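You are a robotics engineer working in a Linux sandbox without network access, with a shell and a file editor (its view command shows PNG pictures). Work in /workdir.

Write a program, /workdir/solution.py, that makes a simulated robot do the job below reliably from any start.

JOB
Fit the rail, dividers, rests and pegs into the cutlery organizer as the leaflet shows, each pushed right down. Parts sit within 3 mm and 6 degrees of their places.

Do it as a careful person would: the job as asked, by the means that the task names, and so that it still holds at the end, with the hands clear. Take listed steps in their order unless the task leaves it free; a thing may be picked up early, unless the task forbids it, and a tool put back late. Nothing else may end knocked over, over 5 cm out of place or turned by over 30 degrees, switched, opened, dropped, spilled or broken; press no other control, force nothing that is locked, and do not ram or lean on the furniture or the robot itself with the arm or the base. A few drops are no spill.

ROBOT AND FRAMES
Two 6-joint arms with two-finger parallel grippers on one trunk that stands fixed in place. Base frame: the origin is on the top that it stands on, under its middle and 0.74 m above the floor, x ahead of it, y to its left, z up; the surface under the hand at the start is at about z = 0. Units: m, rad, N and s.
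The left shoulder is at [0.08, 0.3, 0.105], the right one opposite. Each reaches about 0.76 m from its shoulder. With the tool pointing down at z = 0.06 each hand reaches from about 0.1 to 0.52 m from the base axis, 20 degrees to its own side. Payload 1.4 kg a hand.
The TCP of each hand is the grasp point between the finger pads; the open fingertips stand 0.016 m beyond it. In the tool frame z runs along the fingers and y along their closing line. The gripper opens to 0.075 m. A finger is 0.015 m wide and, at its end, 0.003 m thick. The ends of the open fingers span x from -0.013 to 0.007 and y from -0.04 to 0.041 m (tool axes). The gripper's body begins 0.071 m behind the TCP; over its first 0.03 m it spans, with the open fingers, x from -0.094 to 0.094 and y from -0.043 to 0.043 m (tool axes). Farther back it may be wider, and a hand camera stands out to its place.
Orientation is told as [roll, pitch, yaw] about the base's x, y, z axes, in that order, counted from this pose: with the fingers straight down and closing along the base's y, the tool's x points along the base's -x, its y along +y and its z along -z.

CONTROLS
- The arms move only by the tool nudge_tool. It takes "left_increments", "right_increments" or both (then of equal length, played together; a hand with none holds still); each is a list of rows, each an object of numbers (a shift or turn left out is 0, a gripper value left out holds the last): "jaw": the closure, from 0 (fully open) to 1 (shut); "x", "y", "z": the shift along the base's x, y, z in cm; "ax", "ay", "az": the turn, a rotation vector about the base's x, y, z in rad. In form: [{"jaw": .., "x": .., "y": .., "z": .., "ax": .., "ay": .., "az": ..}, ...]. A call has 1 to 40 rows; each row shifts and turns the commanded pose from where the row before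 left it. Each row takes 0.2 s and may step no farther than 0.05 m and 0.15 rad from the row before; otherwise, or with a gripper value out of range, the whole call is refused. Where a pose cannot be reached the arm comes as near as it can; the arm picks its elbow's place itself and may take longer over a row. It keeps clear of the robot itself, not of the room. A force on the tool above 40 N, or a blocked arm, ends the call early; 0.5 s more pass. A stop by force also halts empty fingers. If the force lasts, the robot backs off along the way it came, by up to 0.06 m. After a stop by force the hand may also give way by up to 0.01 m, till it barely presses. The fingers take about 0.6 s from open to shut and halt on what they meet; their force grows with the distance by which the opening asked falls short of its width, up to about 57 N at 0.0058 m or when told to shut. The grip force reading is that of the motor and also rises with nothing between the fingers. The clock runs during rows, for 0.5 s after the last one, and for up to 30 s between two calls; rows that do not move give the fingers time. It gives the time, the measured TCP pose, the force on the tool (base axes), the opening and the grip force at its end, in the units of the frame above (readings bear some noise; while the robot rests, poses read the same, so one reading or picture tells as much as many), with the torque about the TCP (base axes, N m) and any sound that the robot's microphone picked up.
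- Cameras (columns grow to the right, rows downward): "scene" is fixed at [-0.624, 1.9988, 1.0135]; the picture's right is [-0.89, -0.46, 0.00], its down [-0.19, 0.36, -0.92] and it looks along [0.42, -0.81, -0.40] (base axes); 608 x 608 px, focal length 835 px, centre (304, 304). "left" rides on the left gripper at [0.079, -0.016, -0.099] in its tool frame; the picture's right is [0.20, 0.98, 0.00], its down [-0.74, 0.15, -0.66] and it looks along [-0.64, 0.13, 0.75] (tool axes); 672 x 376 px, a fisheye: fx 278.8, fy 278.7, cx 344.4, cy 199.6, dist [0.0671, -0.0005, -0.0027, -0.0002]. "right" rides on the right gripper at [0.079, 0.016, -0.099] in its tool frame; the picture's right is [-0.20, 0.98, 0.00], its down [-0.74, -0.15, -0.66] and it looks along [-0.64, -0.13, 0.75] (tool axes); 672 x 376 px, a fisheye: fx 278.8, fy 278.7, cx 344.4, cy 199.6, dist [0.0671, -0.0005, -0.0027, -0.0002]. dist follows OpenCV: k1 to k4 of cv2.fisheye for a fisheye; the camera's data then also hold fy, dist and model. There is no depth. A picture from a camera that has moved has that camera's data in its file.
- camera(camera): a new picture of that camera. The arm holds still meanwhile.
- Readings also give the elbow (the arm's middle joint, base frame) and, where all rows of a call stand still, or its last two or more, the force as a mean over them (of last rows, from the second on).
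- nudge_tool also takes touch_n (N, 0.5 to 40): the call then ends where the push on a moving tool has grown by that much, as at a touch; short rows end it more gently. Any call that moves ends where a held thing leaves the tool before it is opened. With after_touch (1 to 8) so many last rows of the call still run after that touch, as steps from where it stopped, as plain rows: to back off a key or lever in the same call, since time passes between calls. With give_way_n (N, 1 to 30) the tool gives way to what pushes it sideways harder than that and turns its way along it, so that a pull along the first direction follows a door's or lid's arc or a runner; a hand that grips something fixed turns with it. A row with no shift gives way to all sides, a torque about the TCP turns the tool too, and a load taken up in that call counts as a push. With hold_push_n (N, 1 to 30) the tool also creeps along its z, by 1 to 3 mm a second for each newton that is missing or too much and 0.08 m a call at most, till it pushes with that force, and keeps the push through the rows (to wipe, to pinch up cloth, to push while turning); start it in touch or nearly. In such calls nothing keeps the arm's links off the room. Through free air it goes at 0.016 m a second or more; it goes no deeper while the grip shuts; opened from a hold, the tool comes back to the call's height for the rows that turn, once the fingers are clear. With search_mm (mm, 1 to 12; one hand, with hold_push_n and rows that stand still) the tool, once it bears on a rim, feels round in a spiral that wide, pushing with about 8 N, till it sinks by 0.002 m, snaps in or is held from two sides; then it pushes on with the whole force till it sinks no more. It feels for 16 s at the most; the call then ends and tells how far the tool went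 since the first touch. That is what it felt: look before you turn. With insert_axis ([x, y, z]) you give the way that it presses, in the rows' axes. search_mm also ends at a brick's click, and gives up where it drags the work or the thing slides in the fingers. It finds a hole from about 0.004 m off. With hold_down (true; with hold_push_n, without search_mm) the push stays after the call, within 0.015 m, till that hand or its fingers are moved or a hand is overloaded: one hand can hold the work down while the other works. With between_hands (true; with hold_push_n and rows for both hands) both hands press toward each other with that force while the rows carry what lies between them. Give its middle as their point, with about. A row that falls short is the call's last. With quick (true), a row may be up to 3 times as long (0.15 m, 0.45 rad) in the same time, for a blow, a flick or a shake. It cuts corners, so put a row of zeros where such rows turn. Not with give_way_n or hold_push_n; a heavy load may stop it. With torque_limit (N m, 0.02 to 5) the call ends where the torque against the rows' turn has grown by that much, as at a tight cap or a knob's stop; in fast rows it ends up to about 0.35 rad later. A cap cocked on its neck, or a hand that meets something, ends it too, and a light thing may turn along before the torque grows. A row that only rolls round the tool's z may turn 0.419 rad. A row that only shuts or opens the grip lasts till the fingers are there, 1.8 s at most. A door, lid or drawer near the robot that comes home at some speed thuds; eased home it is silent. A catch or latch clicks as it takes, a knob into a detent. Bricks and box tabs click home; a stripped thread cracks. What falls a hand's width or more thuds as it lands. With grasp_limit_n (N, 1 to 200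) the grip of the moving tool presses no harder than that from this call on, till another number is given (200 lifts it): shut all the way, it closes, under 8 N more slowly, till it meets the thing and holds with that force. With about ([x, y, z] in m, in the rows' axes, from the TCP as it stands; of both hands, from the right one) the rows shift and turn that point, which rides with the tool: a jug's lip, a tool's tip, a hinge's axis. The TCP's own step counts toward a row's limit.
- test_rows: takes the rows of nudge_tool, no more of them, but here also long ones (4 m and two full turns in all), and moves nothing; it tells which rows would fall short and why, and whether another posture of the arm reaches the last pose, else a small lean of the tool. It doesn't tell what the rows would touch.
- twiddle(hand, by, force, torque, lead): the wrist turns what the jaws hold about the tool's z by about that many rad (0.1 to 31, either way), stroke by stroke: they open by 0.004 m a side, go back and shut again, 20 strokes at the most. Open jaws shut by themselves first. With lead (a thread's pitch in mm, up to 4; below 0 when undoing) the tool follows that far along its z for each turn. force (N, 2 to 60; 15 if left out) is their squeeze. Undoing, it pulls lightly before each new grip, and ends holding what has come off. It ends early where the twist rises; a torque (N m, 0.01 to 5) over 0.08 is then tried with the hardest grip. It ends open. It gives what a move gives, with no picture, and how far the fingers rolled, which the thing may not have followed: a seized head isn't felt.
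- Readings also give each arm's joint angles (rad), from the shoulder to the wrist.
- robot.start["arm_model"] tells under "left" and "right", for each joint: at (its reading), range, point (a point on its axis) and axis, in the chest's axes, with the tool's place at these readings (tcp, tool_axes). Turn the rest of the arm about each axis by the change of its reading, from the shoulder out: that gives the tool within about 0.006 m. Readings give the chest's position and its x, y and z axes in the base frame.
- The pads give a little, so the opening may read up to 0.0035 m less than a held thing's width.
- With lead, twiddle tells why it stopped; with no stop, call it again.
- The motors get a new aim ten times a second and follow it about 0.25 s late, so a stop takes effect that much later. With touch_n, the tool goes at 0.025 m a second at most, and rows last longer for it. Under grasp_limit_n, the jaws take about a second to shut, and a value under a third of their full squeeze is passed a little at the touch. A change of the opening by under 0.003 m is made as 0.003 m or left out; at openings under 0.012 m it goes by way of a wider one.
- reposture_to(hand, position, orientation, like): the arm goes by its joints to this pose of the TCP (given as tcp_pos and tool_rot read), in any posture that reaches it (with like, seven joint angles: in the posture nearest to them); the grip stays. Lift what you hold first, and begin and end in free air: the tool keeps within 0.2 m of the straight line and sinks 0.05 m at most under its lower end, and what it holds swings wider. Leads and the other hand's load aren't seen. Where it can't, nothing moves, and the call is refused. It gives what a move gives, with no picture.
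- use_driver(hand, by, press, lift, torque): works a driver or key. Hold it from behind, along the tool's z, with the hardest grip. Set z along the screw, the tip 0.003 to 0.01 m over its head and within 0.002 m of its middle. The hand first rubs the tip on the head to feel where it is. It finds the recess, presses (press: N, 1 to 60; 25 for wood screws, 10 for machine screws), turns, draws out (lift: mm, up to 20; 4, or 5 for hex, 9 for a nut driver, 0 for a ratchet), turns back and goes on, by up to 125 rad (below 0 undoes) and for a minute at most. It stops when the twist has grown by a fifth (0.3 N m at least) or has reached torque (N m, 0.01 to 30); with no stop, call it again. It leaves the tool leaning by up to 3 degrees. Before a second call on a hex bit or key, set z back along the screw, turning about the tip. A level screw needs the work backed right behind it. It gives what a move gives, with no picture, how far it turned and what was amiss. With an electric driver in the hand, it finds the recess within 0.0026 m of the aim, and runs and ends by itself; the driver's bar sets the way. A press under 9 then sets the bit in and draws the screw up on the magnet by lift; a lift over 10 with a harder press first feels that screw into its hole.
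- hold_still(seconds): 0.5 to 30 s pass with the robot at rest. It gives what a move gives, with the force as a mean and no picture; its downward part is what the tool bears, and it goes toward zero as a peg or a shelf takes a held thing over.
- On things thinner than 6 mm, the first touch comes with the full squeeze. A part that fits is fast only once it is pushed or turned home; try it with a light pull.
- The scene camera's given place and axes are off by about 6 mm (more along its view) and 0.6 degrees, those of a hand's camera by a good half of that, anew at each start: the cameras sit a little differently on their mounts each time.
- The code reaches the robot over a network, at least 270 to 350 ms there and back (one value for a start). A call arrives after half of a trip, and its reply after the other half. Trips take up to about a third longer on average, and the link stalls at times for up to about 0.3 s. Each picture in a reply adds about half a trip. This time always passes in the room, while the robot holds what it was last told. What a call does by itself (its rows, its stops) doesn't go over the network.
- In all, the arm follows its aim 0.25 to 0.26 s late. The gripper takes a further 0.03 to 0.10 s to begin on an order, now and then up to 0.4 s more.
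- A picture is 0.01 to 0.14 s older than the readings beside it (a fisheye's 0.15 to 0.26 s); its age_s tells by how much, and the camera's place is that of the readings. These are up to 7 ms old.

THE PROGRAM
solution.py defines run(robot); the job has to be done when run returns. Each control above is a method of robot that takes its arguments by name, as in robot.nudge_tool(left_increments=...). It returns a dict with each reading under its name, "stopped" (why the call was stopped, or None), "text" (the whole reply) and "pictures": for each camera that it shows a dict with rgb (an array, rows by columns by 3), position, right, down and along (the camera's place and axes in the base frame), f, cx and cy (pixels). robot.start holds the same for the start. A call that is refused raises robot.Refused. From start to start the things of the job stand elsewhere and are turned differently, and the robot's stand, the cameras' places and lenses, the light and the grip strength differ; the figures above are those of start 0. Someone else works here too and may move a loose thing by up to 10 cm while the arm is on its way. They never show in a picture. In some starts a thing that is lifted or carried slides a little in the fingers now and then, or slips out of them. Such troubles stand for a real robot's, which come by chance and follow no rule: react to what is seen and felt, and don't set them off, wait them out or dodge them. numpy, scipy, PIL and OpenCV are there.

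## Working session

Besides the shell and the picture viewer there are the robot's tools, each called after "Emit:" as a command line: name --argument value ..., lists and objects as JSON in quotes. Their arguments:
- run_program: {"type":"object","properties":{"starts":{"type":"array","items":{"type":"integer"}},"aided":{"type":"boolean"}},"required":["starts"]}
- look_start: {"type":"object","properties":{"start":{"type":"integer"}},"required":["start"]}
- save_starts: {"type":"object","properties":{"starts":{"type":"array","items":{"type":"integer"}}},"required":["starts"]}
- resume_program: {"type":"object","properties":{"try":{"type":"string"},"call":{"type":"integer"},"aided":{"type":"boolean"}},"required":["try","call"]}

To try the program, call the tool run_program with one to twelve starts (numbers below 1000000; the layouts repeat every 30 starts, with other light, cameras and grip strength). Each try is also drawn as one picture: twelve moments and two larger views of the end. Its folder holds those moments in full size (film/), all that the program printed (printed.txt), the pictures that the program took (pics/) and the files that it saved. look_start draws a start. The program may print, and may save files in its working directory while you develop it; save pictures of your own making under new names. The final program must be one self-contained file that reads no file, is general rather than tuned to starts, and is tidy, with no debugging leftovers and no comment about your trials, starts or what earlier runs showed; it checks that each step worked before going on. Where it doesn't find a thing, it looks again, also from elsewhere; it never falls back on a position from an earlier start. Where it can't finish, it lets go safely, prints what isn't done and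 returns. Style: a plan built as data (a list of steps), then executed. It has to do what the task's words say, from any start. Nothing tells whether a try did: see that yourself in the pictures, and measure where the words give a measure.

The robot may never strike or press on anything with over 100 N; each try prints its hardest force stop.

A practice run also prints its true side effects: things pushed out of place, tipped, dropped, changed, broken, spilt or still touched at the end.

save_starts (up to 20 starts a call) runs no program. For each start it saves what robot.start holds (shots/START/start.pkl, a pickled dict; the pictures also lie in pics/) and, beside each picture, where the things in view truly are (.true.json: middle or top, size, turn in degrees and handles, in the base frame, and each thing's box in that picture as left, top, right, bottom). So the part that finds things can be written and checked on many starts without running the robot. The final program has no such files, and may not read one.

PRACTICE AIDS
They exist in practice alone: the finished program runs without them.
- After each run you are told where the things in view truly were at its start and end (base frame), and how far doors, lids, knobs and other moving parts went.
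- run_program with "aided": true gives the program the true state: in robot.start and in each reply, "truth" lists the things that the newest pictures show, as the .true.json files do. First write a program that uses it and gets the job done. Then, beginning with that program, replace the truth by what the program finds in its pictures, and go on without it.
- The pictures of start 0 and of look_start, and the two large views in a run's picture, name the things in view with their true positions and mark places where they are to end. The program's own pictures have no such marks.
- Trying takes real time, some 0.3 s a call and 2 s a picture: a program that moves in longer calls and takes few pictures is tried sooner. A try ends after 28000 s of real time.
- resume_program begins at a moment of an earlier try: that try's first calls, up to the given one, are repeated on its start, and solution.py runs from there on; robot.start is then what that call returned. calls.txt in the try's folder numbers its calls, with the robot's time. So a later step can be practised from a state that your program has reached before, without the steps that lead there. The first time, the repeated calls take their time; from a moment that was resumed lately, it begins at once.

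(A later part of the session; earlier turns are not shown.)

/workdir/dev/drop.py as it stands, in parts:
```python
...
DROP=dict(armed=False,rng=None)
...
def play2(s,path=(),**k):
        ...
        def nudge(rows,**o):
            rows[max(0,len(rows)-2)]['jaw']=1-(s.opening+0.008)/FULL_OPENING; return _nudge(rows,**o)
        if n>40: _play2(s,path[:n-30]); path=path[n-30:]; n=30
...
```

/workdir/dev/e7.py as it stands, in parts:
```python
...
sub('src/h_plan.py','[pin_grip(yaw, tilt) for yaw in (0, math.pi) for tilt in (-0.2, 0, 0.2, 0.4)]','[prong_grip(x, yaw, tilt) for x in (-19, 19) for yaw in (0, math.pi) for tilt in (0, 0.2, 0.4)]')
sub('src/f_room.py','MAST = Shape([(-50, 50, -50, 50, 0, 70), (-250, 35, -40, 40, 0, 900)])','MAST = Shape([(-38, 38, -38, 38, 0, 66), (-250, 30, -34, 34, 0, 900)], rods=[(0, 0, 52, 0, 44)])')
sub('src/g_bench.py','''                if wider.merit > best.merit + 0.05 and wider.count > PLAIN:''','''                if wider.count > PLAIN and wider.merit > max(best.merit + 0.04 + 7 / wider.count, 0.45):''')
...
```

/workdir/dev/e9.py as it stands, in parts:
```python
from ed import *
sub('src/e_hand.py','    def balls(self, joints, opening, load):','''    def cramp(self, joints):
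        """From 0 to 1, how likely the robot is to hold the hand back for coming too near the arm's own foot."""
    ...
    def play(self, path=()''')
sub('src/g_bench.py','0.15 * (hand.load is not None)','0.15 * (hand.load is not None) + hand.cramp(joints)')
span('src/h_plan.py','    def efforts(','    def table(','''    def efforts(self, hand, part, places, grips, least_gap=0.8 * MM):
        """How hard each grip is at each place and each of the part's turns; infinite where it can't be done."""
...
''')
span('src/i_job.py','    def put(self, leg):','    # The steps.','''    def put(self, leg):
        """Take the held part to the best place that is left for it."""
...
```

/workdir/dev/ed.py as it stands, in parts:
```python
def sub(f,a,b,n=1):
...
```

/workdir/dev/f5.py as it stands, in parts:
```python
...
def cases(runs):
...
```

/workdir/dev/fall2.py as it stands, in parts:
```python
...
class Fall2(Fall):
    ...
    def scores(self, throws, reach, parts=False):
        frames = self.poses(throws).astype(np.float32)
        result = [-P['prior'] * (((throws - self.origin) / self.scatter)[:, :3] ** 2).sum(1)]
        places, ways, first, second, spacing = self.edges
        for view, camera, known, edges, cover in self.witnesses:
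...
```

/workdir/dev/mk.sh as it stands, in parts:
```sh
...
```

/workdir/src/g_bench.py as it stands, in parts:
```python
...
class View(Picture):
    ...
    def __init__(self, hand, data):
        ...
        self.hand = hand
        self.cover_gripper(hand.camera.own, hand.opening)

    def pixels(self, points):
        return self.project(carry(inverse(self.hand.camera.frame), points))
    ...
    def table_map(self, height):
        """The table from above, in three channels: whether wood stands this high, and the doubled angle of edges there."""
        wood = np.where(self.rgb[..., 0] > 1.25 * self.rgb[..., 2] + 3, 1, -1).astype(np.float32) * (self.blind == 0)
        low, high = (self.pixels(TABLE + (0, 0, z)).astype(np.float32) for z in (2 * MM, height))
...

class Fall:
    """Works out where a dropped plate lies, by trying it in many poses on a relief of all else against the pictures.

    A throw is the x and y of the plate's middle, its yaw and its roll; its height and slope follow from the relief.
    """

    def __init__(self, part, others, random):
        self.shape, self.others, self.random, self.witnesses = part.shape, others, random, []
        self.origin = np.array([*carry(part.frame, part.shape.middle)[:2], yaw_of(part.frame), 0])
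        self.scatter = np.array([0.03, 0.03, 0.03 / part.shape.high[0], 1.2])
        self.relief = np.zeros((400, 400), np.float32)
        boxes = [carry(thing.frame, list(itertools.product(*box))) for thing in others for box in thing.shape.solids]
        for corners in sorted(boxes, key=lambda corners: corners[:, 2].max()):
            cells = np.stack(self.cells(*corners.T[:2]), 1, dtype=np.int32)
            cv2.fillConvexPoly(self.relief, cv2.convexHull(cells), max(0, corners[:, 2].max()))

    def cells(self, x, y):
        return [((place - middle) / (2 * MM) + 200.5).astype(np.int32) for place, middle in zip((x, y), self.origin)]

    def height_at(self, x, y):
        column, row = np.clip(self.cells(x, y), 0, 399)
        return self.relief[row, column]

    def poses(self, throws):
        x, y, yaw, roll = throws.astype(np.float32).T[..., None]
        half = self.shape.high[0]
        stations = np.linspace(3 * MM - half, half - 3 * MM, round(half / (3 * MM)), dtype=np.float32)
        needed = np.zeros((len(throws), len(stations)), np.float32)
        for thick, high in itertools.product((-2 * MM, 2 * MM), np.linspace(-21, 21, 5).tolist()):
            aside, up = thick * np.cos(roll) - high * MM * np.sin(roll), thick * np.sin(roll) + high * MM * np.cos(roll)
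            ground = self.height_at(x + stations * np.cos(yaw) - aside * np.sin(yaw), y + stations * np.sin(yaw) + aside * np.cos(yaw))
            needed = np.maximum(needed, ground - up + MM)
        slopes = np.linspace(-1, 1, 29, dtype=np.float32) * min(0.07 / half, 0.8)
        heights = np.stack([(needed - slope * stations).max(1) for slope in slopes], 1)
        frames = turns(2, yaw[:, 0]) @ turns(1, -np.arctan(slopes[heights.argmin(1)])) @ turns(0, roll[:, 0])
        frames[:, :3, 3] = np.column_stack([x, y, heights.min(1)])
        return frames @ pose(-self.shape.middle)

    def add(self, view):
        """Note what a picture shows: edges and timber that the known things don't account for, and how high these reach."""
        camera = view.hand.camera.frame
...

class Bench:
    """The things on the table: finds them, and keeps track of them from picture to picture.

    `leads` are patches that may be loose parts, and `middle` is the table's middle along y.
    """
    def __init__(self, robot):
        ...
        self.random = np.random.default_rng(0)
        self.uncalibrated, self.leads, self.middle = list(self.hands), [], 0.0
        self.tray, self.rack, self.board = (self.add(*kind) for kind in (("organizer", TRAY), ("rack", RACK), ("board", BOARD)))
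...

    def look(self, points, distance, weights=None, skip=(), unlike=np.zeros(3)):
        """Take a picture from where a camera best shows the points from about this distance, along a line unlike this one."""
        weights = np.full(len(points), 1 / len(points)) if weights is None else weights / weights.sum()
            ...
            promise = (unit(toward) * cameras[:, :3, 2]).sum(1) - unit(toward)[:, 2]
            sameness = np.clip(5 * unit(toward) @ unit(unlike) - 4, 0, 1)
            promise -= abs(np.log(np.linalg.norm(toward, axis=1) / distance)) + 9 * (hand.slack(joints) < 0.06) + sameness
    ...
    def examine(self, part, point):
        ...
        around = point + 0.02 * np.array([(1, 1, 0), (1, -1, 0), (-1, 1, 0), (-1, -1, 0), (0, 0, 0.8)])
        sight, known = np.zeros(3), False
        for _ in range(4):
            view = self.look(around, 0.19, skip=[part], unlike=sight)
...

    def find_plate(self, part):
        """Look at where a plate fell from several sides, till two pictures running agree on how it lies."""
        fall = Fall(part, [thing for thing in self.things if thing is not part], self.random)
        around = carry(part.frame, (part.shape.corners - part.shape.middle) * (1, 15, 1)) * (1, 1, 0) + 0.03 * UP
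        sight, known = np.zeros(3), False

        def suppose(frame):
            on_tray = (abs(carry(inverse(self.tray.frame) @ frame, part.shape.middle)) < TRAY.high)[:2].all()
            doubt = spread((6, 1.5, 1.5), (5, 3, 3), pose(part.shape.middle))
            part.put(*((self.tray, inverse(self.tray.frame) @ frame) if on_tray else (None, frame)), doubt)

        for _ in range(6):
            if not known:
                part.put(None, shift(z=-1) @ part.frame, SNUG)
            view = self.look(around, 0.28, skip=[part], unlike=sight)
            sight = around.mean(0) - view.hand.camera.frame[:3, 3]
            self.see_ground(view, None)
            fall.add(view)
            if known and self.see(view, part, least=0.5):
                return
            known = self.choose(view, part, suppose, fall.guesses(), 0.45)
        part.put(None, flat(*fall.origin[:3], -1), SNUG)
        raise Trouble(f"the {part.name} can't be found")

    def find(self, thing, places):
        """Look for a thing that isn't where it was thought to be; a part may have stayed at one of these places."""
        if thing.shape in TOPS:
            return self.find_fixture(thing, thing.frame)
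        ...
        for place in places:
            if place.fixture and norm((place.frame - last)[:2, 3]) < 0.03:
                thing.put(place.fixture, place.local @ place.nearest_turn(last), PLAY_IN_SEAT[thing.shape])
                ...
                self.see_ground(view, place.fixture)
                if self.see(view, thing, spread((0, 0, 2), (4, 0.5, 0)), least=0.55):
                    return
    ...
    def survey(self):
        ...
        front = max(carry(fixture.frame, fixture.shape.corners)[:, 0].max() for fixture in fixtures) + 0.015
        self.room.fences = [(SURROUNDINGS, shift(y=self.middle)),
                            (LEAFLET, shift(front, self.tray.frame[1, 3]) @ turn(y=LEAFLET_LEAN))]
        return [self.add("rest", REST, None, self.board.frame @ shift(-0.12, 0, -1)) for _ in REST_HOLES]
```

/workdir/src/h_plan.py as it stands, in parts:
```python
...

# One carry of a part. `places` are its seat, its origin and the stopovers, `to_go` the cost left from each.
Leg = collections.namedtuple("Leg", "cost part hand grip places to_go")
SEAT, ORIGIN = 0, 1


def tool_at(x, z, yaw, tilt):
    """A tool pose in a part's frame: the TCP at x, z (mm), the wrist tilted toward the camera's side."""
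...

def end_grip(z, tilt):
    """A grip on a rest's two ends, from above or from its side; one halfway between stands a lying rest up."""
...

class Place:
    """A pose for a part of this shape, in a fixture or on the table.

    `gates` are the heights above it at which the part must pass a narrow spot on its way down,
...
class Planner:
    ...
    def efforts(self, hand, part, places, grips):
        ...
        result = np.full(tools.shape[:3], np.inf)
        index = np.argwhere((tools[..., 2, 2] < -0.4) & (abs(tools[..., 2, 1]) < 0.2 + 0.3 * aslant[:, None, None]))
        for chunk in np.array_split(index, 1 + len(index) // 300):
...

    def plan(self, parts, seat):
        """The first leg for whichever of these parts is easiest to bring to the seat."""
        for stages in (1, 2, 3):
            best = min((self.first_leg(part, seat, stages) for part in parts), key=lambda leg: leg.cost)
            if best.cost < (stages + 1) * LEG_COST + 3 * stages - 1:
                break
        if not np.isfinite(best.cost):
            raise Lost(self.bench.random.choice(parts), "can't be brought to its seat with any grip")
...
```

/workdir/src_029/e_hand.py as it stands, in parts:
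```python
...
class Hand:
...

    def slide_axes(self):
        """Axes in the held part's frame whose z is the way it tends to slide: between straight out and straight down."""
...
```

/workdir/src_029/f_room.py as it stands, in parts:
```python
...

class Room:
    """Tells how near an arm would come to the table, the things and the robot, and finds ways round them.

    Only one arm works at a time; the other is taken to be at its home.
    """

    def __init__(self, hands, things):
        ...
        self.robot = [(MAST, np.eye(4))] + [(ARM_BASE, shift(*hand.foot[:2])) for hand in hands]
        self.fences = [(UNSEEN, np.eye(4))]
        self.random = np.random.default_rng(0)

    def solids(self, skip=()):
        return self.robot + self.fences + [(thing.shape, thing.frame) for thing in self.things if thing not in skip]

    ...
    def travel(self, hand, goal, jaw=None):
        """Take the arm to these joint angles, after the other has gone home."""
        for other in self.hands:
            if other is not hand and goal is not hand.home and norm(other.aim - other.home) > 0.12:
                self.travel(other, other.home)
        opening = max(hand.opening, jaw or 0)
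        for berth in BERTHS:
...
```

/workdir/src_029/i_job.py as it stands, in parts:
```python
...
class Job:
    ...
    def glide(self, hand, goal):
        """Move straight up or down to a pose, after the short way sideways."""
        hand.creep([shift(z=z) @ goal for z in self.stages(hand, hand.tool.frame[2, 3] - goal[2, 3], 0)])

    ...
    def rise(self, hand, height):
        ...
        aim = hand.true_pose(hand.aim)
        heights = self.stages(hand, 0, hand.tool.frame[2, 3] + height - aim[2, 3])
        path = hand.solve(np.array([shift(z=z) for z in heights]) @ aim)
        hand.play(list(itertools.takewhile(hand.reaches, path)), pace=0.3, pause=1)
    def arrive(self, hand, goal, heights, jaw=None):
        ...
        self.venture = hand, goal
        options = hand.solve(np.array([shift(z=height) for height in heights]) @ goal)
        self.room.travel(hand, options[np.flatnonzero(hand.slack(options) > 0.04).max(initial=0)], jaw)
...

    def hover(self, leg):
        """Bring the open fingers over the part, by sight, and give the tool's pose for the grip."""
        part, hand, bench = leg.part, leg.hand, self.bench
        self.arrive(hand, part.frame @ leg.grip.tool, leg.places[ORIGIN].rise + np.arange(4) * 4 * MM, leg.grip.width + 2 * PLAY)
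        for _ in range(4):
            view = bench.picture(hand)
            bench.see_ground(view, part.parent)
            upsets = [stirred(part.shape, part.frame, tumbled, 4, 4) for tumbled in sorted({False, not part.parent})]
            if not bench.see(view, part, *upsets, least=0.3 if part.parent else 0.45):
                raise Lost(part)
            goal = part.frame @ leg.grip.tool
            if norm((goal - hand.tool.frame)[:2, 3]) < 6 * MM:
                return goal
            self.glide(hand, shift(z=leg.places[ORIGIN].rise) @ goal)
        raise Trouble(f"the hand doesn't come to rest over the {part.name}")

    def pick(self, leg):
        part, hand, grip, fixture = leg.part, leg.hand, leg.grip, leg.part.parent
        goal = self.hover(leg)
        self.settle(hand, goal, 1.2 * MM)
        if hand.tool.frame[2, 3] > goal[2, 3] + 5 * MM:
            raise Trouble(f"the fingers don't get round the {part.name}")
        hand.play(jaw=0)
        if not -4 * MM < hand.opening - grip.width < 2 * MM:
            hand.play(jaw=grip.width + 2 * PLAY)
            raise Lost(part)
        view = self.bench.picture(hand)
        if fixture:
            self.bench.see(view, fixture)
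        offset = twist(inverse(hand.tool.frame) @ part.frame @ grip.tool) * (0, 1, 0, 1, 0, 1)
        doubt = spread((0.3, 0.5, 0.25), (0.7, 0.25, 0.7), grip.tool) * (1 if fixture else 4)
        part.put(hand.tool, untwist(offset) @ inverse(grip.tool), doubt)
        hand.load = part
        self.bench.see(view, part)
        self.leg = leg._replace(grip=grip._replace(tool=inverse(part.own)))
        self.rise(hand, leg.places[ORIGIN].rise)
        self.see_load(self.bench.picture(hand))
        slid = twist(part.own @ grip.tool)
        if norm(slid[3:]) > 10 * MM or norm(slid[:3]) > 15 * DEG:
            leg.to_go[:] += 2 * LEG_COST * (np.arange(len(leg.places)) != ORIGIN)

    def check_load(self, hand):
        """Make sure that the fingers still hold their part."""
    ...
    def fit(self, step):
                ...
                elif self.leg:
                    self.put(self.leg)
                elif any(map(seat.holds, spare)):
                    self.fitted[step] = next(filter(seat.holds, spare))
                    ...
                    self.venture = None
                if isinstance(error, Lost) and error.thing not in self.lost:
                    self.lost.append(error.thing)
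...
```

```bash
cd /workdir/dev; cat > ed1.py <<'E'
from ed import *
span('src/g_bench.py','class Fall:','class Bench:','''class Fall:
    """Works out where a dropped plate lies, by trying it in many poses on a relief of all else against the pictures.

    A throw is the x and y of the plate's middle, its yaw and its roll; its height and slope follow from the relief.
    """

    NORMALS = turns(2, np.arange(8) * math.pi / 8)[:, :2, 1].astype(np.float32)

    def __init__(self, part, others, leaflet, random):
        self.shape, self.others, self.leaflet, self.random, self.witnesses = part.shape, others, leaflet, random, []
        self.origin = np.array([*carry(part.frame, part.shape.middle)[:2], yaw_of(part.frame), 0])
        self.scatter = np.array([0.045, 0.045, 0.02 / part.shape.high[0], 1.2])
        self.gauge = np.array([1, 1, part.shape.high[0], 0.02]) / MM
        face = np.array(list(itertools.product(np.linspace(-0.92, 0.92, 24), [0], (0.14, 0.38, 0.62, 0.86)))) * part.shape.high
        self.face = face[part.shape.contains(face)]
        self.relief = np.zeros((400, 400), np.float32)
        boxes = [carry(thing.frame, list(itertools.product(*box))) for thing in others for box in thing.shape.solids]
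        for corners in sorted(boxes, key=lambda corners: corners[:, 2].max()):
            cells = np.stack(self.cells(*corners.T[:2]), 1, dtype=np.int32)
            cv2.fillConvexPoly(self.relief, cv2.convexHull(cells), max(0, corners[:, 2].max()))

    def cells(self, x, y):
        return [((place - middle) / (2 * MM) + 200.5).astype(np.int32) for place, middle in zip((x, y), self.origin)]

    def height_at(self, x, y):
        column, row = np.clip(self.cells(x, y), 0, 399)
        return self.relief[row, column]

    @staticmethod
    def sector(steps):
        return np.rint(np.arctan2(steps[..., 1], steps[..., 0]) * 8 / math.pi).astype(int) % 8

    def poses(self, throws):
        x, y, yaw, roll = throws.astype(np.float32).T[..., None]
        half = self.shape.high[0]
        stations = np.linspace(3 * MM - half, half - 3 * MM, round(half / (3 * MM)), dtype=np.float32)
        needed = np.zeros((len(throws), len(stations)), np.float32)
        for thick, high in itertools.product((-2 * MM, 2 * MM), np.linspace(-21 * MM, 21 * MM, 5).tolist()):
            aside, up = thick * np.cos(roll) - high * np.sin(roll), thick * np.sin(roll) + high * np.cos(roll)
            ground = self.height_at(x + stations * np.cos(yaw) - aside * np.sin(yaw), y + stations * np.sin(yaw) + aside * np.cos(yaw))
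            needed = np.maximum(needed, ground - up + MM)
        slopes = np.linspace(-1, 1, 29, dtype=np.float32) * min(0.07 / half, 0.8)
        heights = np.stack([(needed - slope * stations).max(1) for slope in slopes], 1)
        frames = turns(2, yaw[:, 0]) @ turns(1, -np.arctan(slopes[heights.argmin(1)])) @ turns(0, roll[:, 0])
        frames[:, :3, 3] = np.column_stack([x, y, heights.min(1)])
        return frames @ pose(-self.shape.middle)

    def add(self, view):
        """Note for each pixel how high the known things reach, and how much speaks for the plate's edge or face there."""
        camera, patch = view.hand.camera.frame, np.ones((5, 5), np.uint8)
        rays = view.rays(np.indices(view.size).T) @ camera[:3, :3].T
        rays /= np.minimum(rays[..., 2:], -0.2)
        known = np.zeros(view.blind.shape, np.float32)
        for height in np.arange(2, 84, 2) * MM:
            known[self.height_at(*(camera[:2, 3] + rays[..., :2] * (height - camera[2, 3])).T).T >= height] = height
        back = inverse(self.leaflet)
        printed = LEAFLET.hides(carry(back, camera[:3, 3] - rays.reshape(-1, 3) * camera[2, 3]), carry(back, camera[:3, 3]))
        printed = printed.reshape(known.shape) & (known == 0)

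        marks = (np.split(view.slopes(1.2), len(TONES))[TONES.index(self.shape.tone)] @ self.NORMALS.T) ** 2
        contour = Contour(view, [(thing.shape, thing.frame) for thing in self.others], inverse(camera), camera[2, :3], (), 9000)
        pixels, normals, _ = contour.at(inverse(camera))
        outlines = np.zeros_like(marks)
        outlines[(*np.rint(pixels).astype(int).T[::-1], self.sector(normals[:, ::-1] * (1, -1)))] = 1
        fresh = (marks - 0.25) * (cv2.dilate(sum(np.roll(outlines, k, 2) for k in (-1, 0, 1)), patch) == 0)
        fresh[printed] *= 0.3
        edges = {reach: (cv2.dilate(fresh, np.ones((2 * reach + 1,) * 2)) - 0.03 * reach) * (view.blind == 0)[..., None]
                 for reach in (1, 3, 6)}

        if self.shape.tone == "cherry":
            face = np.clip(8 * (cv2.blur(view.layer("cherry"), (3, 3)) - 0.48), -1, 1)
        else:
            face = np.where(view.wood, cv2.dilate(known, patch) == 0, -1)
        face = cv2.blur(face - marks.max(2) ** 2 + (outlines * (1 - 2 * cv2.dilate(marks, patch))).sum(2), (3, 3))
        face = np.where(printed, np.minimum(face, 0), face) * (view.blind == 0)
        self.witnesses.append((view, camera, cv2.erode(known, patch[1:4, 1:4]), edges, face))

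    def scores(self, throws, reach):
        """How well each throw explains the pictures, if its edges may be off by this many pixels."""
        frames, result = self.poses(throws), -6 * (((throws - self.origin) / self.scatter)[:, :3] ** 2).sum(1)
        stride, size = len(self.shape.edges) // 120, self.shape.high - self.shape.low
        places, ways, first, second, spacing = np.split(self.shape.edges[::stride], [3, 6, 9, 12], axis=1)
        for view, camera, known, edges, face in self.witnesses:
            def seen(points):
                pixels = view.project(carry(inverse(camera) @ frames, points))
                index = tuple(np.clip(pixels + 0.5, 0, view.size - 1).astype(int).transpose(2, 0, 1)[::-1])
                inside = (abs(pixels - view.size / 2) < view.size / 2).all(2)
                return pixels, index, inside & (carry(frames, points)[..., 2] > known[index] - 2 * MM)

            eye = carry(inverse(frames), camera[None, :3, 3])
            pixels, index, free = seen(places)
            free &= np.maximum(((eye - places) * first).sum(2), ((eye - places) * second).sum(2)) > 0
            steps = seen(places + stride * spacing * ways)[0] - pixels
            result += (free * np.linalg.norm(steps, axis=2) * edges[reach][(*index, self.sector(steps))]).sum(1)
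            _, index, free = seen(self.face)
            sight = eye[:, 0] - self.shape.middle
            area = abs(unit(sight)) @ (size.prod() / size) * view.focal.prod() / (sight ** 2).sum(1)
            result += 0.15 * area * (free * face[index]).mean(1)
        return result

    def guess(self):
        """The pose that best explains the pictures."""
        throws = self.origin + self.scatter * self.random.standard_normal((16000, 4))
        throws[::2, 3] = self.random.choice((0, 1, -1, 2), len(throws) // 2, p=(0.3, 0.33, 0.33, 0.04)) * math.pi / 2
        values = np.concatenate([self.scores(some, 6) for some in np.split(throws, 16)])
        for count, width, reach in ((80, 5, 6), (50, 3, 3), (25, 3, 3), (12, 1.5, 1), (8, 1, 1)):
            leaders = distinct(throws, values, np.diag(self.gauge ** 2), count, 8)
            trials = leaders[:, None] + width / self.gauge * self.random.standard_t(3, (len(leaders), 60, 4))
            trials[:, 0] = leaders
            throws = trials.reshape(-1, 4)
            values = self.scores(throws, reach)
        return self.poses(throws[[values.argmax()]])[0]


''')
sub('src/g_bench.py','''        self.cover_gripper(hand.camera.own, hand.opening)
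''','''        self.cover_gripper(hand.camera.own, hand.opening)
        self.wood = self.rgb[..., 0] > 1.25 * self.rgb[..., 2] + 3
''')
sub('src/g_bench.py','np.where(self.rgb[..., 0] > 1.25 * self.rgb[..., 2] + 3, 1, -1)','np.where(self.wood, 1, -1)')
sub('src/g_bench.py','''unlike=np.zeros(3)):
        """Take a picture from where a camera best shows the points from about this distance, along a line unlike this one."""''','''unlike=()):
        """Take a picture from where a camera best shows the points from about this distance, along a line unlike these."""''')
sub('src/g_bench.py','np.clip(5 * unit(toward) @ unit(unlike) - 4, 0, 1)','(5 * unit(toward) @ unit(np.reshape(unlike, (-1, 3))).T - 4).max(1, initial=0)')
sub('src/g_bench.py','''        sight, known = np.zeros(3), False
        for _ in range(4):''','''        sight, known = (), False
        for _ in range(4):''')
span('src/g_bench.py','    def find_plate(self, part):','    def find(self, thing','''    def find_plate(self, part):
        """Look at where a plate fell from several sides, till a close look bears out how it lies."""
        fall = Fall(part, [thing for thing in self.things if thing is not part], self.leaflet, self.random)
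        part.put(None, flat(*fall.origin[:3], -1), SNUG)
        wide = carry(flat(*fall.origin[:3], 0.02), part.shape.corners * (1.2, 20, 0.5))
        sights, frame = [], None

        def suppose(frame):
            local = inverse(self.tray.frame) @ frame
            in_tray = (abs(carry(local, part.shape.middle)) < TRAY.high)[:2].all()
            part.put(*((self.tray, local) if in_tray else (None, frame)), spread((5, 2, 2), (4, 2.5, 2.5), pose(part.shape.middle)))

        for attempt in range(9):
            close = attempt >= 3 and attempt % 3 < 2
            points = carry(frame, part.shape.corners) if close else wide
            view = self.look(points, 0.21 if close else 0.28, skip=self.things, unlike=sights[-3:])
            sights.append(points.mean(0) - view.hand.camera.frame[:3, 3])
            self.see_ground(view, None)
            fall.add(view)
            if attempt >= 2:
                frame = fall.guess()
                steady = close and np.linalg.norm(carry(frame, part.shape.corners) - points, axis=1).max() < 10 * MM
                if steady and self.choose(view, part, suppose, [frame], 0.4):
                    return
        raise Trouble(f"the {part.name} can't be found")

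''')
sub('src/g_bench.py','''norm((place.frame - last)[:2, 3]) < 0.03:''','''norm((place.frame - last)[:2, 3]) < 0.06:''')
sub('src/g_bench.py','''        self.room.fences = [(SURROUNDINGS, shift(y=self.middle)),
                            (LEAFLET, shift(front, self.tray.frame[1, 3]) @ turn(y=LEAFLET_LEAN))]''','''        self.leaflet = shift(front, self.tray.frame[1, 3]) @ turn(y=LEAFLET_LEAN)
        self.room.fences = [(SURROUNDINGS, shift(y=self.middle)), (LEAFLET, self.leaflet)]''')
sub('src/g_bench.py','''self.uncalibrated, self.leads, self.middle = list(self.hands), [], 0.0''','''self.uncalibrated, self.leads, self.middle, self.leaflet = list(self.hands), [], 0.0, None''')
sub('src/g_bench.py','''`leads` are patches that may be loose parts, and `middle` is the table's middle along y.''','''`leads` are patches that may be loose parts, `middle` is the table's middle along y, `leaflet` the pose of the room left for it.''')
E
PYTHONPATH=. python3 ed1.py; cat > f6.py <<'E'
from f5 import *
good=tot=0
for name,E,p,O,true in cases(sys.argv[1:]):
    if name in ('030_5#0','030_5#3','030_13#1') or not true: continue
    F=Fall(p,O,p.leaflet,np.random.default_rng(0))
    for e in E[:int(os.environ.get('N',3))]: F.add(view(e))
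    g=F.guess(); d=norm(carry(g,p.shape.middle)-true['centre'])*1000; tot+=1; good+=d<12
    print(name,NAMES[p.shape][:5],'%4.0f'%d,'' if d<12 else 'BAD','tilt %.0f/%.0f'%(math.acos(g[2,2])/DEG,true['tilt']),flush=True)
print(good,tot)
E
time python3 f6.py 030_3 030_5 030_6 030_7 030_8 030_9 030_13 030_14
```

```text
030_3#0 short    3  tilt 0/0
030_3#1 short   14 BAD tilt 21/0
030_5#1 long     0  tilt 8/0
030_5#2 short   15 BAD tilt 8/0
030_6#0 long     2  tilt 14/16
030_6#1 short   11  tilt 43/20
030_6#2 short    2  tilt 88/90
030_7#0 long     2  tilt 16/17
030_7#1 short    2  tilt 66/56
030_7#2 short    2  tilt 92/91
030_8#0 long     3  tilt 16/17
030_8#1 short    2  tilt 179/0
030_8#2 short   27 BAD tilt 139/0
030_9#0 short    3  tilt 94/94
030_9#1 short    1  tilt 36/36
030_13#0 long     9  tilt 14/11
030_13#2 short    3  tilt 1/0
030_13#3 short    3  tilt 95/90
030_14#0 long    11  tilt 18/18
030_14#1 short    2  tilt 93/90
030_14#2 short   18 BAD tilt 165/0
17 21
real	1m35.402s
user	1m37.208s
sys	0m1.874s
```

```bash
cd /workdir/dev; cat > ed2.py <<'E'
from ed import *
# finder: upside-down prior and the mirrored variants
sub('src/g_bench.py','''        frames, result = self.poses(throws), -6 * (((throws - self.origin) / self.scatter)[:, :3] ** 2).sum(1)
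''','''        frames = self.poses(throws)
        result = -6 * (((throws - self.origin) / self.scatter)[:, :3] ** 2).sum(1) + 100 * np.minimum(frames[:, 2, 2] + 0.4, 0)
''')
sub('src/g_bench.py','''(0, 1, -1, 2), len(throws) // 2, p=(0.3, 0.33, 0.33, 0.04)) * math.pi / 2''','''(-90, 0, 90), len(throws) // 2) * DEG''')
sub('src/g_bench.py','''            trials[:, 0] = leaders
            throws = trials''','''            trials[:, 0], trials[:, 1] = leaders, leaders + (0, 0, 0, math.pi)
            throws = trials''')
sub('src/g_bench.py','''spread((0, 0, 2), (4, 0.5, 0)), least=0.55)''','''spread((0, 0, 2), (4, 0.5, 0)), spread((0, 4, 0), (1, 0.5, 10)), least=0.55)''')
# hand
sub('src/e_hand.py','''    def slide_axes(self):''','''    def way_up(self, tool):
        """The way up from a tool pose: straight up with a load, else as steep as lets the fingers slide off a thing."""
        return UP if self.load else unit(UP - tool[2, 1] * tool[:3, 1] - tool[2, 1] ** 2 * tool[:3, 2])

    def slide_axes(self):''')
# room
sub('src/f_room.py','''class Room:
    """Tells how near an arm would come to the table, the things and the robot, and finds ways round them.

    Only one arm works at a time; the other is taken to be at its home.
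    """
''','''class Cluster:
    """A solid of balls (x, y, z, radius)."""

    def __init__(self, balls):
        self.centres, self.radii = balls[:, :3], balls[:, 3]
        self.corners = np.array([self.centres.min(0) - self.radii.max(), self.centres.max(0) + self.radii.max()])

    def distance(self, points, limit):
        squares = (points ** 2).sum(-1, keepdims=True) - 2 * points @ self.centres.T + (self.centres ** 2).sum(1)
        return (np.sqrt(abs(squares)) - self.radii).min(-1)


class Room:
    """Tells how near an arm would come to the table, the things and the robot, and finds ways round them.

    Only one arm works at a time; the other is taken to be at its home, unless it's among the `guests`.
    """
''')
sub('src/f_room.py','''        self.fences = [(UNSEEN, np.eye(4))]
''','''        self.fences, self.guests = [(UNSEEN, np.eye(4))], []
''')
sub('src/f_room.py','''    def solids(self, skip=()):
        return self.robot + self.fences + [''','''    def other(self, hand):
        return self.hands[hand is self.hands[0]]

    @contextlib.contextmanager
    def beside(self, hand, joints):
        """Have this arm stand at these joint angles meanwhile."""
        self.guests = [(Cluster(np.vstack(hand.balls(joints, hand.opening + 10 * MM, NO_BALLS))), np.eye(4))]
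        try:
            yield
        finally:
            self.guests = []

    def solids(self, skip=()):
        return self.robot + self.fences + self.guests + [''')
sub('src/f_room.py','''        for other in self.hands:
            if other is not hand and goal is not hand.home and norm(other.aim - other.home) > 0.12:
                self.travel(other, other.home)
''','''        other = self.other(hand)
        if not self.guests and goal is not hand.home and norm(other.aim - other.home) > 0.12:
            self.travel(other, other.home)
''')
# plan
sub('src/h_plan.py','''# One carry of a part. `places` are its seat, its origin and the stopovers, `to_go` the cost left from each.
Leg = collections.namedtuple("Leg", "cost part hand grip places to_go")''','''# One carry of a part. `places` are its seat, its origin and the stopovers, `to_go` the cost left from each.
# A part that has to change hands on the way has so many `handovers` left to try.
Leg = collections.namedtuple("Leg", "cost part hand grip places to_go handovers", defaults=[0])''')
sub('src/h_plan.py','''def end_grip(z, tilt):''','''def edge_grips(length, notches):
    """Grips on the two long edges of a plate that lies on its face, which leave room for the other hand."""
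    return [Grip(shift(z=22 * MM) @ turn(x=face * DEG) @ tool_at(x, 14, math.pi * (x < 0), tilt), 44 * MM, tilt_cost(tilt))
            for x in (-70, -45, -16, 23, 45, 70) if abs(x) < length / 2 and all(abs(x - notch) > 9 for notch in notches)
            for face in (-90, 90) for tilt in (-0.2, 0, 0.2, 0.4)]


def end_grip(z, tilt):''')
sub('src/h_plan.py','''

class Place:''','''EDGE_GRIPS = {RAIL: edge_grips(368, SLOTS), LONG_DIVIDER: edge_grips(248, [RAIL_Y]), SHORT_DIVIDER: edge_grips(73, [-25.5])}


class Place:''')
sub('src/h_plan.py','0.2 + 0.3 * aslant','0.2 + 0.6 * aslant')
sub('src/h_plan.py','''    def plan(self, parts, seat):''','''    def pickup(self, part, seat):
        """The easiest leg that picks up a lying plate by its edges, to hand it over."""
        grips, places = EDGE_GRIPS[part.shape], [seat, Place(part.shape, part.parent, part.own)]
        return min((Leg(effort + grip.cost, part, hand, grip, places, np.array([0, LEG_COST]), 3) for hand in self.room.hands
                    for effort, grip in zip(self.efforts(hand, part, [places[ORIGIN]], grips).ravel(), grips)), key=cost_of)

    def meeting(self, leg):
        """Joint angles at which the hand holds its plate upright for the other hand, and that hand's leg."""
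        part, giver, taker, grips = leg.part, leg.hand, self.room.other(leg.hand), GRIPS[leg.part.shape]
        *middles, yaws, rolls = self.bench.random.uniform((0.2, -0.15, 0.1, -math.pi, -0.4), (0.42, 0.15, 0.24, math.pi, 0.4), (3000, 5)).T
        frames = turns(2, yaws) @ turns(0, rolls)
        frames[:, :3, 3] = np.transpose(middles)
        joints = giver.solve(frames @ inverse(part.own))
        good = np.flatnonzero((giver.slack(joints) > 0.15) & (giver.cramp(joints) == 0))[:300]
        good = good[self.room.gap(giver, joints[good], giver.opening, giver.load_balls(), [part]) >= FAR][:60]
        onward = np.minimum(self.efforts(taker, part, [leg.places[SEAT]], grips).ravel(), 3 * LEG_COST) + [grip.cost for grip in grips]
        options = []
        for k in good:
            places = [leg.places[SEAT], Place(part.shape, None, frames[k])]
            with self.room.beside(giver, joints[k]):
                costs = self.efforts(taker, part, [places[ORIGIN]], grips).ravel() + onward + 10 * frames[k, 2, 3]
            options.append((Leg(costs.min(), part, taker, grips[costs.argmin()], places, np.array([0, np.inf])), joints[k]))
        if not any(np.isfinite(option.cost) for option, _ in options):
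            raise Trouble(f"the {part.name} can't be handed over")
        return min(options, key=lambda option: option[0].cost)

    def plan(self, parts, seat):''')
sub('src/h_plan.py','''for part in parts), key=lambda leg: leg.cost)
            if best.cost < (stages + 1) * LEG_COST + 3 * stages - 1:
                break
''','''for part in parts), key=cost_of)
            if best.cost < (stages + 1) * LEG_COST + 3 * stages - 1:
                break
        if not np.isfinite(best.cost) and seat.shape in EDGE_GRIPS:
            best = min((self.pickup(part, seat) for part in parts), key=cost_of)
''')
sub('src/h_plan.py','''def tool_at(x''','''def cost_of(leg):
    return leg.cost


def tool_at(x''')
# job
sub('src/i_job.py','''        hand.creep([shift(z=z) @ goal for z in self.stages(hand, hand.tool.frame[2, 3] - goal[2, 3], 0)])''','''        up = hand.way_up(goal)
        hand.creep([pose(height * up) @ goal for height in self.stages(hand, (hand.tool.frame - goal)[:3, 3] @ up, 0)])''')
sub('src/i_job.py','''        heights = self.stages(hand, 0, hand.tool.frame[2, 3] + height - aim[2, 3])
        path = hand.solve(np.array([shift(z=z) for z in heights]) @ aim)''','''        up = hand.way_up(aim)
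        heights = self.stages(hand, 0, height + (hand.tool.frame - aim)[:3, 3] @ up)
        path = hand.solve(np.array([pose(height * up) for height in heights]) @ aim)''')
sub('src/i_job.py','''np.array([shift(z=height) for height in heights]) @ goal)''','''np.array([pose(height * hand.way_up(goal)) for height in heights]) @ goal)''')
span('src/i_job.py','    def hover(self, leg):','    def check_load','''    def hover(self, leg):
        """Bring the open fingers over the part, by sight, and give the tool's pose for the grip."""
        part, hand, origin, bench = leg.part, leg.hand, leg.places[ORIGIN], self.bench
        self.arrive(hand, part.frame @ leg.grip.tool, origin.rise + np.arange(4) * 4 * MM, leg.grip.width + 2 * PLAY)
        for _ in range(4):
            view = bench.picture(hand)
            bench.see_ground(view, origin.fixture)
            upsets = [stirred(part.shape, part.frame, tumbled, 4, 4) for tumbled in sorted({False, not origin.fixture})]
            if not bench.see(view, part, *upsets, least=0.3 if origin.fixture else 0.45):
                raise Lost(part)
            goal = part.frame @ leg.grip.tool
            if norm(np.cross((goal - hand.tool.frame)[:3, 3], hand.way_up(goal))) < 6 * MM:
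                return goal
            self.glide(hand, pose(origin.rise * hand.way_up(goal)) @ goal)
        raise Trouble(f"the hand doesn't come to rest over the {part.name}")

    def grasp(self, leg):
        part, hand, grip, fixture = leg.part, leg.hand, leg.grip, leg.places[ORIGIN].fixture
        goal = self.hover(leg)
        self.settle(hand, goal, 1.2 * MM)
        if hand.tool.frame[2, 3] > goal[2, 3] + 5 * MM:
            raise Trouble(f"the fingers don't get round the {part.name}")
        hand.play(jaw=0)
        if not -4 * MM < hand.opening - grip.width < 2 * MM:
            hand.play(jaw=grip.width + 2 * PLAY)
            raise Lost(part)
        view = self.bench.picture(hand)
        if fixture:
            self.bench.see(view, fixture)
        offset = twist(inverse(hand.tool.frame) @ part.frame @ grip.tool) * (0, 1, 0, 1, 0, 1)
        doubt = spread((0.3, 0.5, 0.25), (0.7, 0.25, 0.7), grip.tool) * (1 if fixture else 4)
        part.put(hand.tool, untwist(offset) @ inverse(grip.tool), doubt)
        hand.load = part
        self.bench.see(view, part)
        self.leg = leg._replace(grip=grip._replace(tool=inverse(part.own)))

    def pick(self, leg):
        """Grasp and lift a part; if it slides far in the fingers, it had better be put back."""
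        self.grasp(leg)
        self.rise(leg.hand, leg.places[ORIGIN].rise)
        self.see_load(self.bench.picture(leg.hand))
        slid = twist(leg.part.own @ leg.grip.tool)
        if norm(slid[3:]) > 10 * MM or norm(slid[:3]) > 15 * DEG:
            leg.to_go[:] += 2 * LEG_COST * (np.arange(len(leg.places)) != ORIGIN)

    def hand_over(self, leg):
        """Hold a plate up by its edges, and have the other hand take it by its faces."""
        giver, self.leg = leg.hand, leg._replace(handovers=leg.handovers - 1)
        onward, joints = self.planner.meeting(leg)
        self.room.travel(giver, joints)
        self.see_load(self.bench.picture(giver))
        try:
            with self.room.beside(giver, giver.joints):
                self.grasp(onward)
            giver.load = None
            giver.play(jaw=leg.grip.width + 2 * PLAY)
        finally:
            holder, other = self.leg.hand, self.room.other(self.leg.hand)
            self.rise(other, CLEAR)
            with self.room.beside(holder, holder.joints):
                self.room.travel(other, other.home)
        self.see_load(self.bench.picture(holder))

''')
sub('src/i_job.py','''                    self.put(self.leg)
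                elif any''','''                    (self.hand_over if self.leg.handovers else self.put)(self.leg)
                elif any''')
sub('src/i_job.py','''if isinstance(error, Lost) and error.thing not in self.lost:''','''if isinstance(error, Lost) and error.thing not in self.lost + [hand.load for hand in self.bench.hands]:''')
E
PYTHONPATH=. python3 ed2.py; cat p1.py | head -40
```

```text
from lib import *
def truth(s):
    T={}
    for f in glob.glob(f'/workdir/shots/{s}/pics/*.true.json'):
        for t in json.load(open(f))['things']: T[t['name'],tuple(t['centre'])]=t
    return list(T.values())
def setup(s):
    class R: start=pickle.load(open(f'/workdir/shots/{s}/start.pkl','rb'))
    job=Job(R); b=job.bench; T=truth(s)
    by=lambda n:[t for t in T if t['name']==n]
    t=by('cutlery organizer')[0]; b.tray.put(None,flat(*t['centre'][:2],t['yaw']*DEG),SNUG)
    r=by('cross rail')[0]; b.rack.put(None,flat(r['centre'][0]-0.055,r['centre'][1]-0.06,0),SNUG)
    sd=by('short divider'); b.board.put(None,flat(sd[0]['centre'][0]-0.088,np.mean([u['centre'][1] for u in sd]),0),SNUG)
    b.middle=(b.rack.frame[1,3]+b.board.frame[1,3])/2
    front = max(carry(f.frame, f.shape.corners)[:, 0].max() for f in (b.tray,b.rack,b.board)) + 0.015
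    b.room.fences = [(SURROUNDINGS, shift(y=b.middle)),(LEAFLET, shift(front, b.tray.frame[1, 3]) @ turn(y=LEAFLET_LEAN))]
    for u in by('cutlery rest'):
        k=1 if u['tilt']>60 else 2 if u['tilt']>10 else 0
        F=shift(z=0.0057*(k==0 and u['centre'][2]>0.023))@turn(z=u['yaw']*DEG)@ATTITUDES[REST][k]; c=carry(F,(0,0,0.01))
        b.add('rest',REST).put(None,shift(u['centre'][0]-c[0],u['centre'][1]-c[1])@F,SNUG)
    return job,T
def simulate(s):
    job,T=setup(s); b=job.bench; out=[]
    for st in PLAN:
        spare=[t for t in b.things if t.shape is st.shape and t not in job.fitted.values()]; txt=''
        for k in range(5 if spare else 0):
            try:
                leg=job.planner.plan(spare,job.seat(st)); p=leg.part; spare=[p]
                if not k: txt+='%.0f'%leg.cost
                p.put(leg.hand.tool,inverse(leg.grip.tool),SNUG); leg.hand.load=p
                pl=job.planner.destination(leg); leg.hand.load=None; p.put(pl.fixture,pl.local,SNUG); txt+=leg.hand.name[0]
                if st.shape in (RAIL,LONG_DIVIDER): txt+='%+.0f'%(leg.grip.tool[0,3]*1000*np.sign(leg.grip.tool[0,0]))
                if job.seat(st).holds(p): job.fitted[st]=p; break
            except Trouble as e: txt+='FAIL'; break
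        out.append(txt)
    print(s,' '.join(out),'n%d'%len([t for t in b.things if t.shape is REST]),flush=True)
if __name__=='__main__':
    for s in sys.argv[1:]:
        t0=time.time(); simulate(int(s))
```

```bash
cd /workdir/dev; cat > p2.py <<'E'
from p1 import *
rng=np.random.default_rng(1)
for s in sys.argv[1:]:
    job,T=setup(int(s)); b=job.bench; P=job.planner; R=b.room
    for st in (PLAN[0],PLAN[1],PLAN[4],PLAN[5]):
        p=[t for t in b.things if t.shape is st.shape][0]; home=(p.parent,p.local)
        att=shift(z=2.9*MM)@turn(x=rng.choice((-1,1))*90*DEG)@shift(z=-22*MM); spots=P.table_spots(p,att)
        if not spots: continue
        p.put(None,spots[rng.integers(len(spots))].local,SNUG)
        for h in b.hands: h.aim=h.home
        try:
            t0=time.time(); leg=P.plan([p],job.seat(st)); t1=time.time(); txt='%s at %s: %s cost %.0f x%.0f (%.0fs)'%(p.name,np.round(p.frame[:2,3],2),leg.hand.name,leg.cost,leg.grip.tool[0,3]*1000,t1-t0)
            g=leg.hand; g.aim=g.solve(shift(z=0.04)@p.frame@leg.grip.tool); g.opening=0.044; p.put(g.tool,inverse(leg.grip.tool),SNUG); g.load=p
            on,j=P.meeting(leg); F=on.places[1].frame; txt+=' | meet cost %.0f at %s yaw %.0f roll %.0f x%.0f slack %.2f (%.0fs)'%(on.cost,np.round(F[:3,3],2),yaw_of(F)/DEG,math.acos(F[2,2])/DEG,on.grip.tool[0,3]*1000,g.slack(j),time.time()-t1)
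            r=R.route(g,j,0.044,0.024); txt+=' route %s'%(r and len(r)); g.load=None; p.put(None,F,SNUG)
            with R.beside(g,j):
                goal=F@on.grip.tool; r=R.route(on.hand,on.hand.solve(pose(0.05*on.hand.way_up(goal))@goal),0.02,0.024); txt+=' %s gap %.0f'%(r and len(r),1000*R.gap(on.hand,on.hand.solve(goal),0.02,skip=[p]))
        except Trouble as e: txt=p.name+' '+str(e)
        for h in b.hands: h.load=None
        p.put(*home,SNUG); print(s,txt,flush=True)
E
time python3 p2.py 0 3 7
```

```text
0 rail at [0.23 0.71]: left cost 8 x70 (1s) | meet cost 21 at [ 0.32 -0.11  0.15] yaw -148 roll 2 x14 slack 0.36 (0s) route 3 2 gap 25
0 long divider at [0.37 0.78]: left cost 24 x-70 (1s) | meet cost 25 at [ 0.31 -0.14  0.13] yaw 12 roll 5 x-58 slack 0.48 (0s) route 3 1 gap 2
0 short divider at [0.13 0.46]: left cost 13 x23 (2s) | meet cost 22 at [ 0.33 -0.08  0.15] yaw -117 roll 2 x-14 slack 0.53 (0s) route 3 1 gap 5
0 short divider at [0.39 0.69]: left cost 16 x-16 (2s) | meet cost 23 at [0.28 0.02 0.11] yaw 80 roll 2 x14 slack 0.25 (0s) route 3 1 gap 2
3 rail at [0.18 0.2 ]: left cost 8 x70 (1s) | meet cost 3 at [ 0.32 -0.11  0.15] yaw -148 roll 2 x14 slack 0.36 (0s) route 3 2 gap 25
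3 long divider at [ 0.23 -0.71]: right cost 8 x45 (1s) | meet cost 17 at [0.23 0.11 0.11] yaw -165 roll 19 x-44 slack 0.20 (1s) route 3 1 gap 25
3 short divider the short divider can't be brought to its seat with any grip
3 short divider at [0.16 0.34]: left cost 14 x23 (2s) | meet cost 21 at [ 0.39 -0.11  0.11] yaw -144 roll 6 x-14 slack 0.51 (0s) route 3 1 gap 14
7 rail the rail can't be brought to its seat with any grip
7 long divider at [ 0.09 -0.05]: right cost 8 x-16 (1s) | meet cost 5 at [0.36 0.13 0.16] yaw -45 roll 1 x-58 slack 0.48 (0s) route 3 1 gap 5
7 short divider the short divider can't be brought to its seat with any grip
7 short divider the short divider can't be brought to its seat with any grip
real	0m29.015s
user	0m29.655s
sys	0m0.256s
```

```bash
cd /workdir/dev; PYTHONPATH=. python3 - <<'E'
from ed import *
sub('src/h_plan.py','''44 * MM, tilt_cost(tilt))
            for x in (-70''','''44 * MM, (tilt / 0.2) ** 2)
            for x in (-70''')
sub('src/f_room.py','''Cluster(np.vstack(hand.balls(joints, hand.opening + 10 * MM, NO_BALLS)))''','''Cluster(np.vstack(hand.balls(joints, hand.opening + 10 * MM, NO_BALLS)) + (0, 0, 0, 2 * MM))''')
sub('dev/p2.py',"txt=p.name+' '+str(e)","txt=str(e)+' %s yaw %.0f'%(p.frame[:3,3],yaw_of(p.frame)/DEG)")
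E
time python3 p2.py 0 3 7 8 9
```

```text
0 rail at [0.23 0.71]: left cost 8 x70 (1s) | meet cost 21 at [ 0.32 -0.11  0.15] yaw -148 roll 2 x14 slack 0.36 (0s) route 3 2 gap 25
0 long divider at [0.37 0.78]: left cost 24 x-70 (1s) | meet cost 25 at [ 0.31 -0.14  0.13] yaw 12 roll 5 x0 slack 0.48 (0s) route 3 1 gap 25
0 short divider at [0.13 0.46]: left cost 14 x23 (2s) | meet cost 22 at [ 0.27 -0.13  0.15] yaw -178 roll 7 x-14 slack 0.40 (0s) route 3 1 gap 8
0 short divider at [0.39 0.69]: left cost 19 x-16 (2s) | meet cost 25 at [ 0.35 -0.07  0.11] yaw 23 roll 9 x14 slack 0.38 (0s) route 3 1 gap 3
3 rail at [0.18 0.2 ]: left cost 8 x70 (1s) | meet cost 3 at [ 0.32 -0.11  0.15] yaw -148 roll 2 x14 slack 0.36 (0s) route 3 2 gap 25
3 long divider at [ 0.23 -0.71]: right cost 8 x45 (1s) | meet cost 17 at [0.23 0.11 0.11] yaw -165 roll 19 x-44 slack 0.20 (0s) route 3 1 gap 25
3 the short divider can't be brought to its seat with any grip [ 0.37  -0.738  0.003] yaw 180
3 short divider at [0.16 0.34]: left cost 14 x23 (2s) | meet cost 21 at [ 0.39 -0.11  0.11] yaw -144 roll 6 x-14 slack 0.51 (0s) route 3 1 gap 12
7 the rail can't be brought to its seat with any grip [0.23  0.812 0.003] yaw 0
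7 long divider at [ 0.09 -0.05]: right cost 8 x-16 (1s) | meet cost 5 at [0.24 0.07 0.11] yaw -27 roll 5 x-73 slack 0.31 (0s) route 3 1 gap 11
7 the short divider can't be brought to its seat with any grip [0.3   0.768 0.003] yaw 180
7 the short divider can't be brought to its seat with any grip [0.176 0.844 0.003] yaw -135
8 rail at [0.16 0.57]: left cost 8 x70 (1s) | meet cost 21 at [ 0.29 -0.11  0.12] yaw 8 roll 3 x14 slack 0.54 (0s) route 3 1 gap 23
8 long divider at [0.3  0.64]: left cost 8 x-70 (1s) | meet cost 21 at [ 0.27 -0.08  0.13] yaw -113 roll 1 x58 slack 0.20 (1s) route 3 2 gap 25
8 short divider at [ 0.18 -0.37]: right cost 12 x-16 (2s) | meet cost 7 at [0.34 0.15 0.1 ] yaw -46 roll 3 x7 slack 0.52 (0s) route 3 1 gap 2
8 short divider at [ 0.23 -0.48]: right cost 8 x23 (2s) | meet cost 4 at [0.24 0.11 0.13] yaw -37 roll 3 x-14 slack 0.36 (0s) route 3 1 gap 10
9 rail at [0.13 0.7 ]: left cost 9 x-16 (1s) | meet cost 22 at [ 0.31 -0.1   0.13] yaw 41 roll 5 x27 slack 0.53 (0s) route 3 1 gap 16
9 long divider at [0.14 0.65]: left cost 8 x-45 (1s) | meet cost 21 at [ 0.27 -0.08  0.13] yaw -113 roll 1 x58 slack 0.22 (0s) route 3 2 gap 25
9 short divider at [0.09 0.72]: left cost 15 x23 (2s) | meet cost 21 at [ 0.34 -0.04  0.14] yaw 44 roll 1 x-14 slack 0.34 (0s) route 3 1 gap 9
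9 the short divider can't be brought to its seat with any grip [0.11  0.768 0.003] yaw 180
real	0m48.558s
user	0m49.693s
sys	0m0.404s
```

```bash
cd /workdir/dev; sed -i 's/rows\[max(0,len(rows)-2)\]/rows[-1]/' drop.py; cat > t_drops.py <<'E'

_fitj=Job.fit
def fitj(s,step):
    DROP['armed']=step in DROP['steps']; _fitj(s,step); print('done',step.name,STATE['calls']) if step in DROP['steps'] else None
Job.fit=fitj
traced(Job,'hand_over',lambda l:'%s %s'%(l.part.name,l.hand.name)); traced(Job,'grasp',lambda l:'%s %s tool %s'%(l.part.name,l.hand.name,l.grip.tool[:3,3]*1000))
after(Planner,'meeting',lambda s,r,l:'cost %.0f at %s'%(r[0].cost,r[0].places[1].frame[:3,3]*1000))
after(Job,'hand_over',lambda s,r,l:print('handed over') or 'done')
PLAN=PLAN[:6]; LIMIT=22
_run3=run
def run(robot):
    seed(robot); DROP['steps']=[PLAN[k] for k in DROP['rng'].choice(6,3,replace=False)]; _run3(robot)
E
cd ..; dev/mk.sh "dev/trace.py dev/drop.py dev/t_drops.py"
```

```text
2326 solution.py
```

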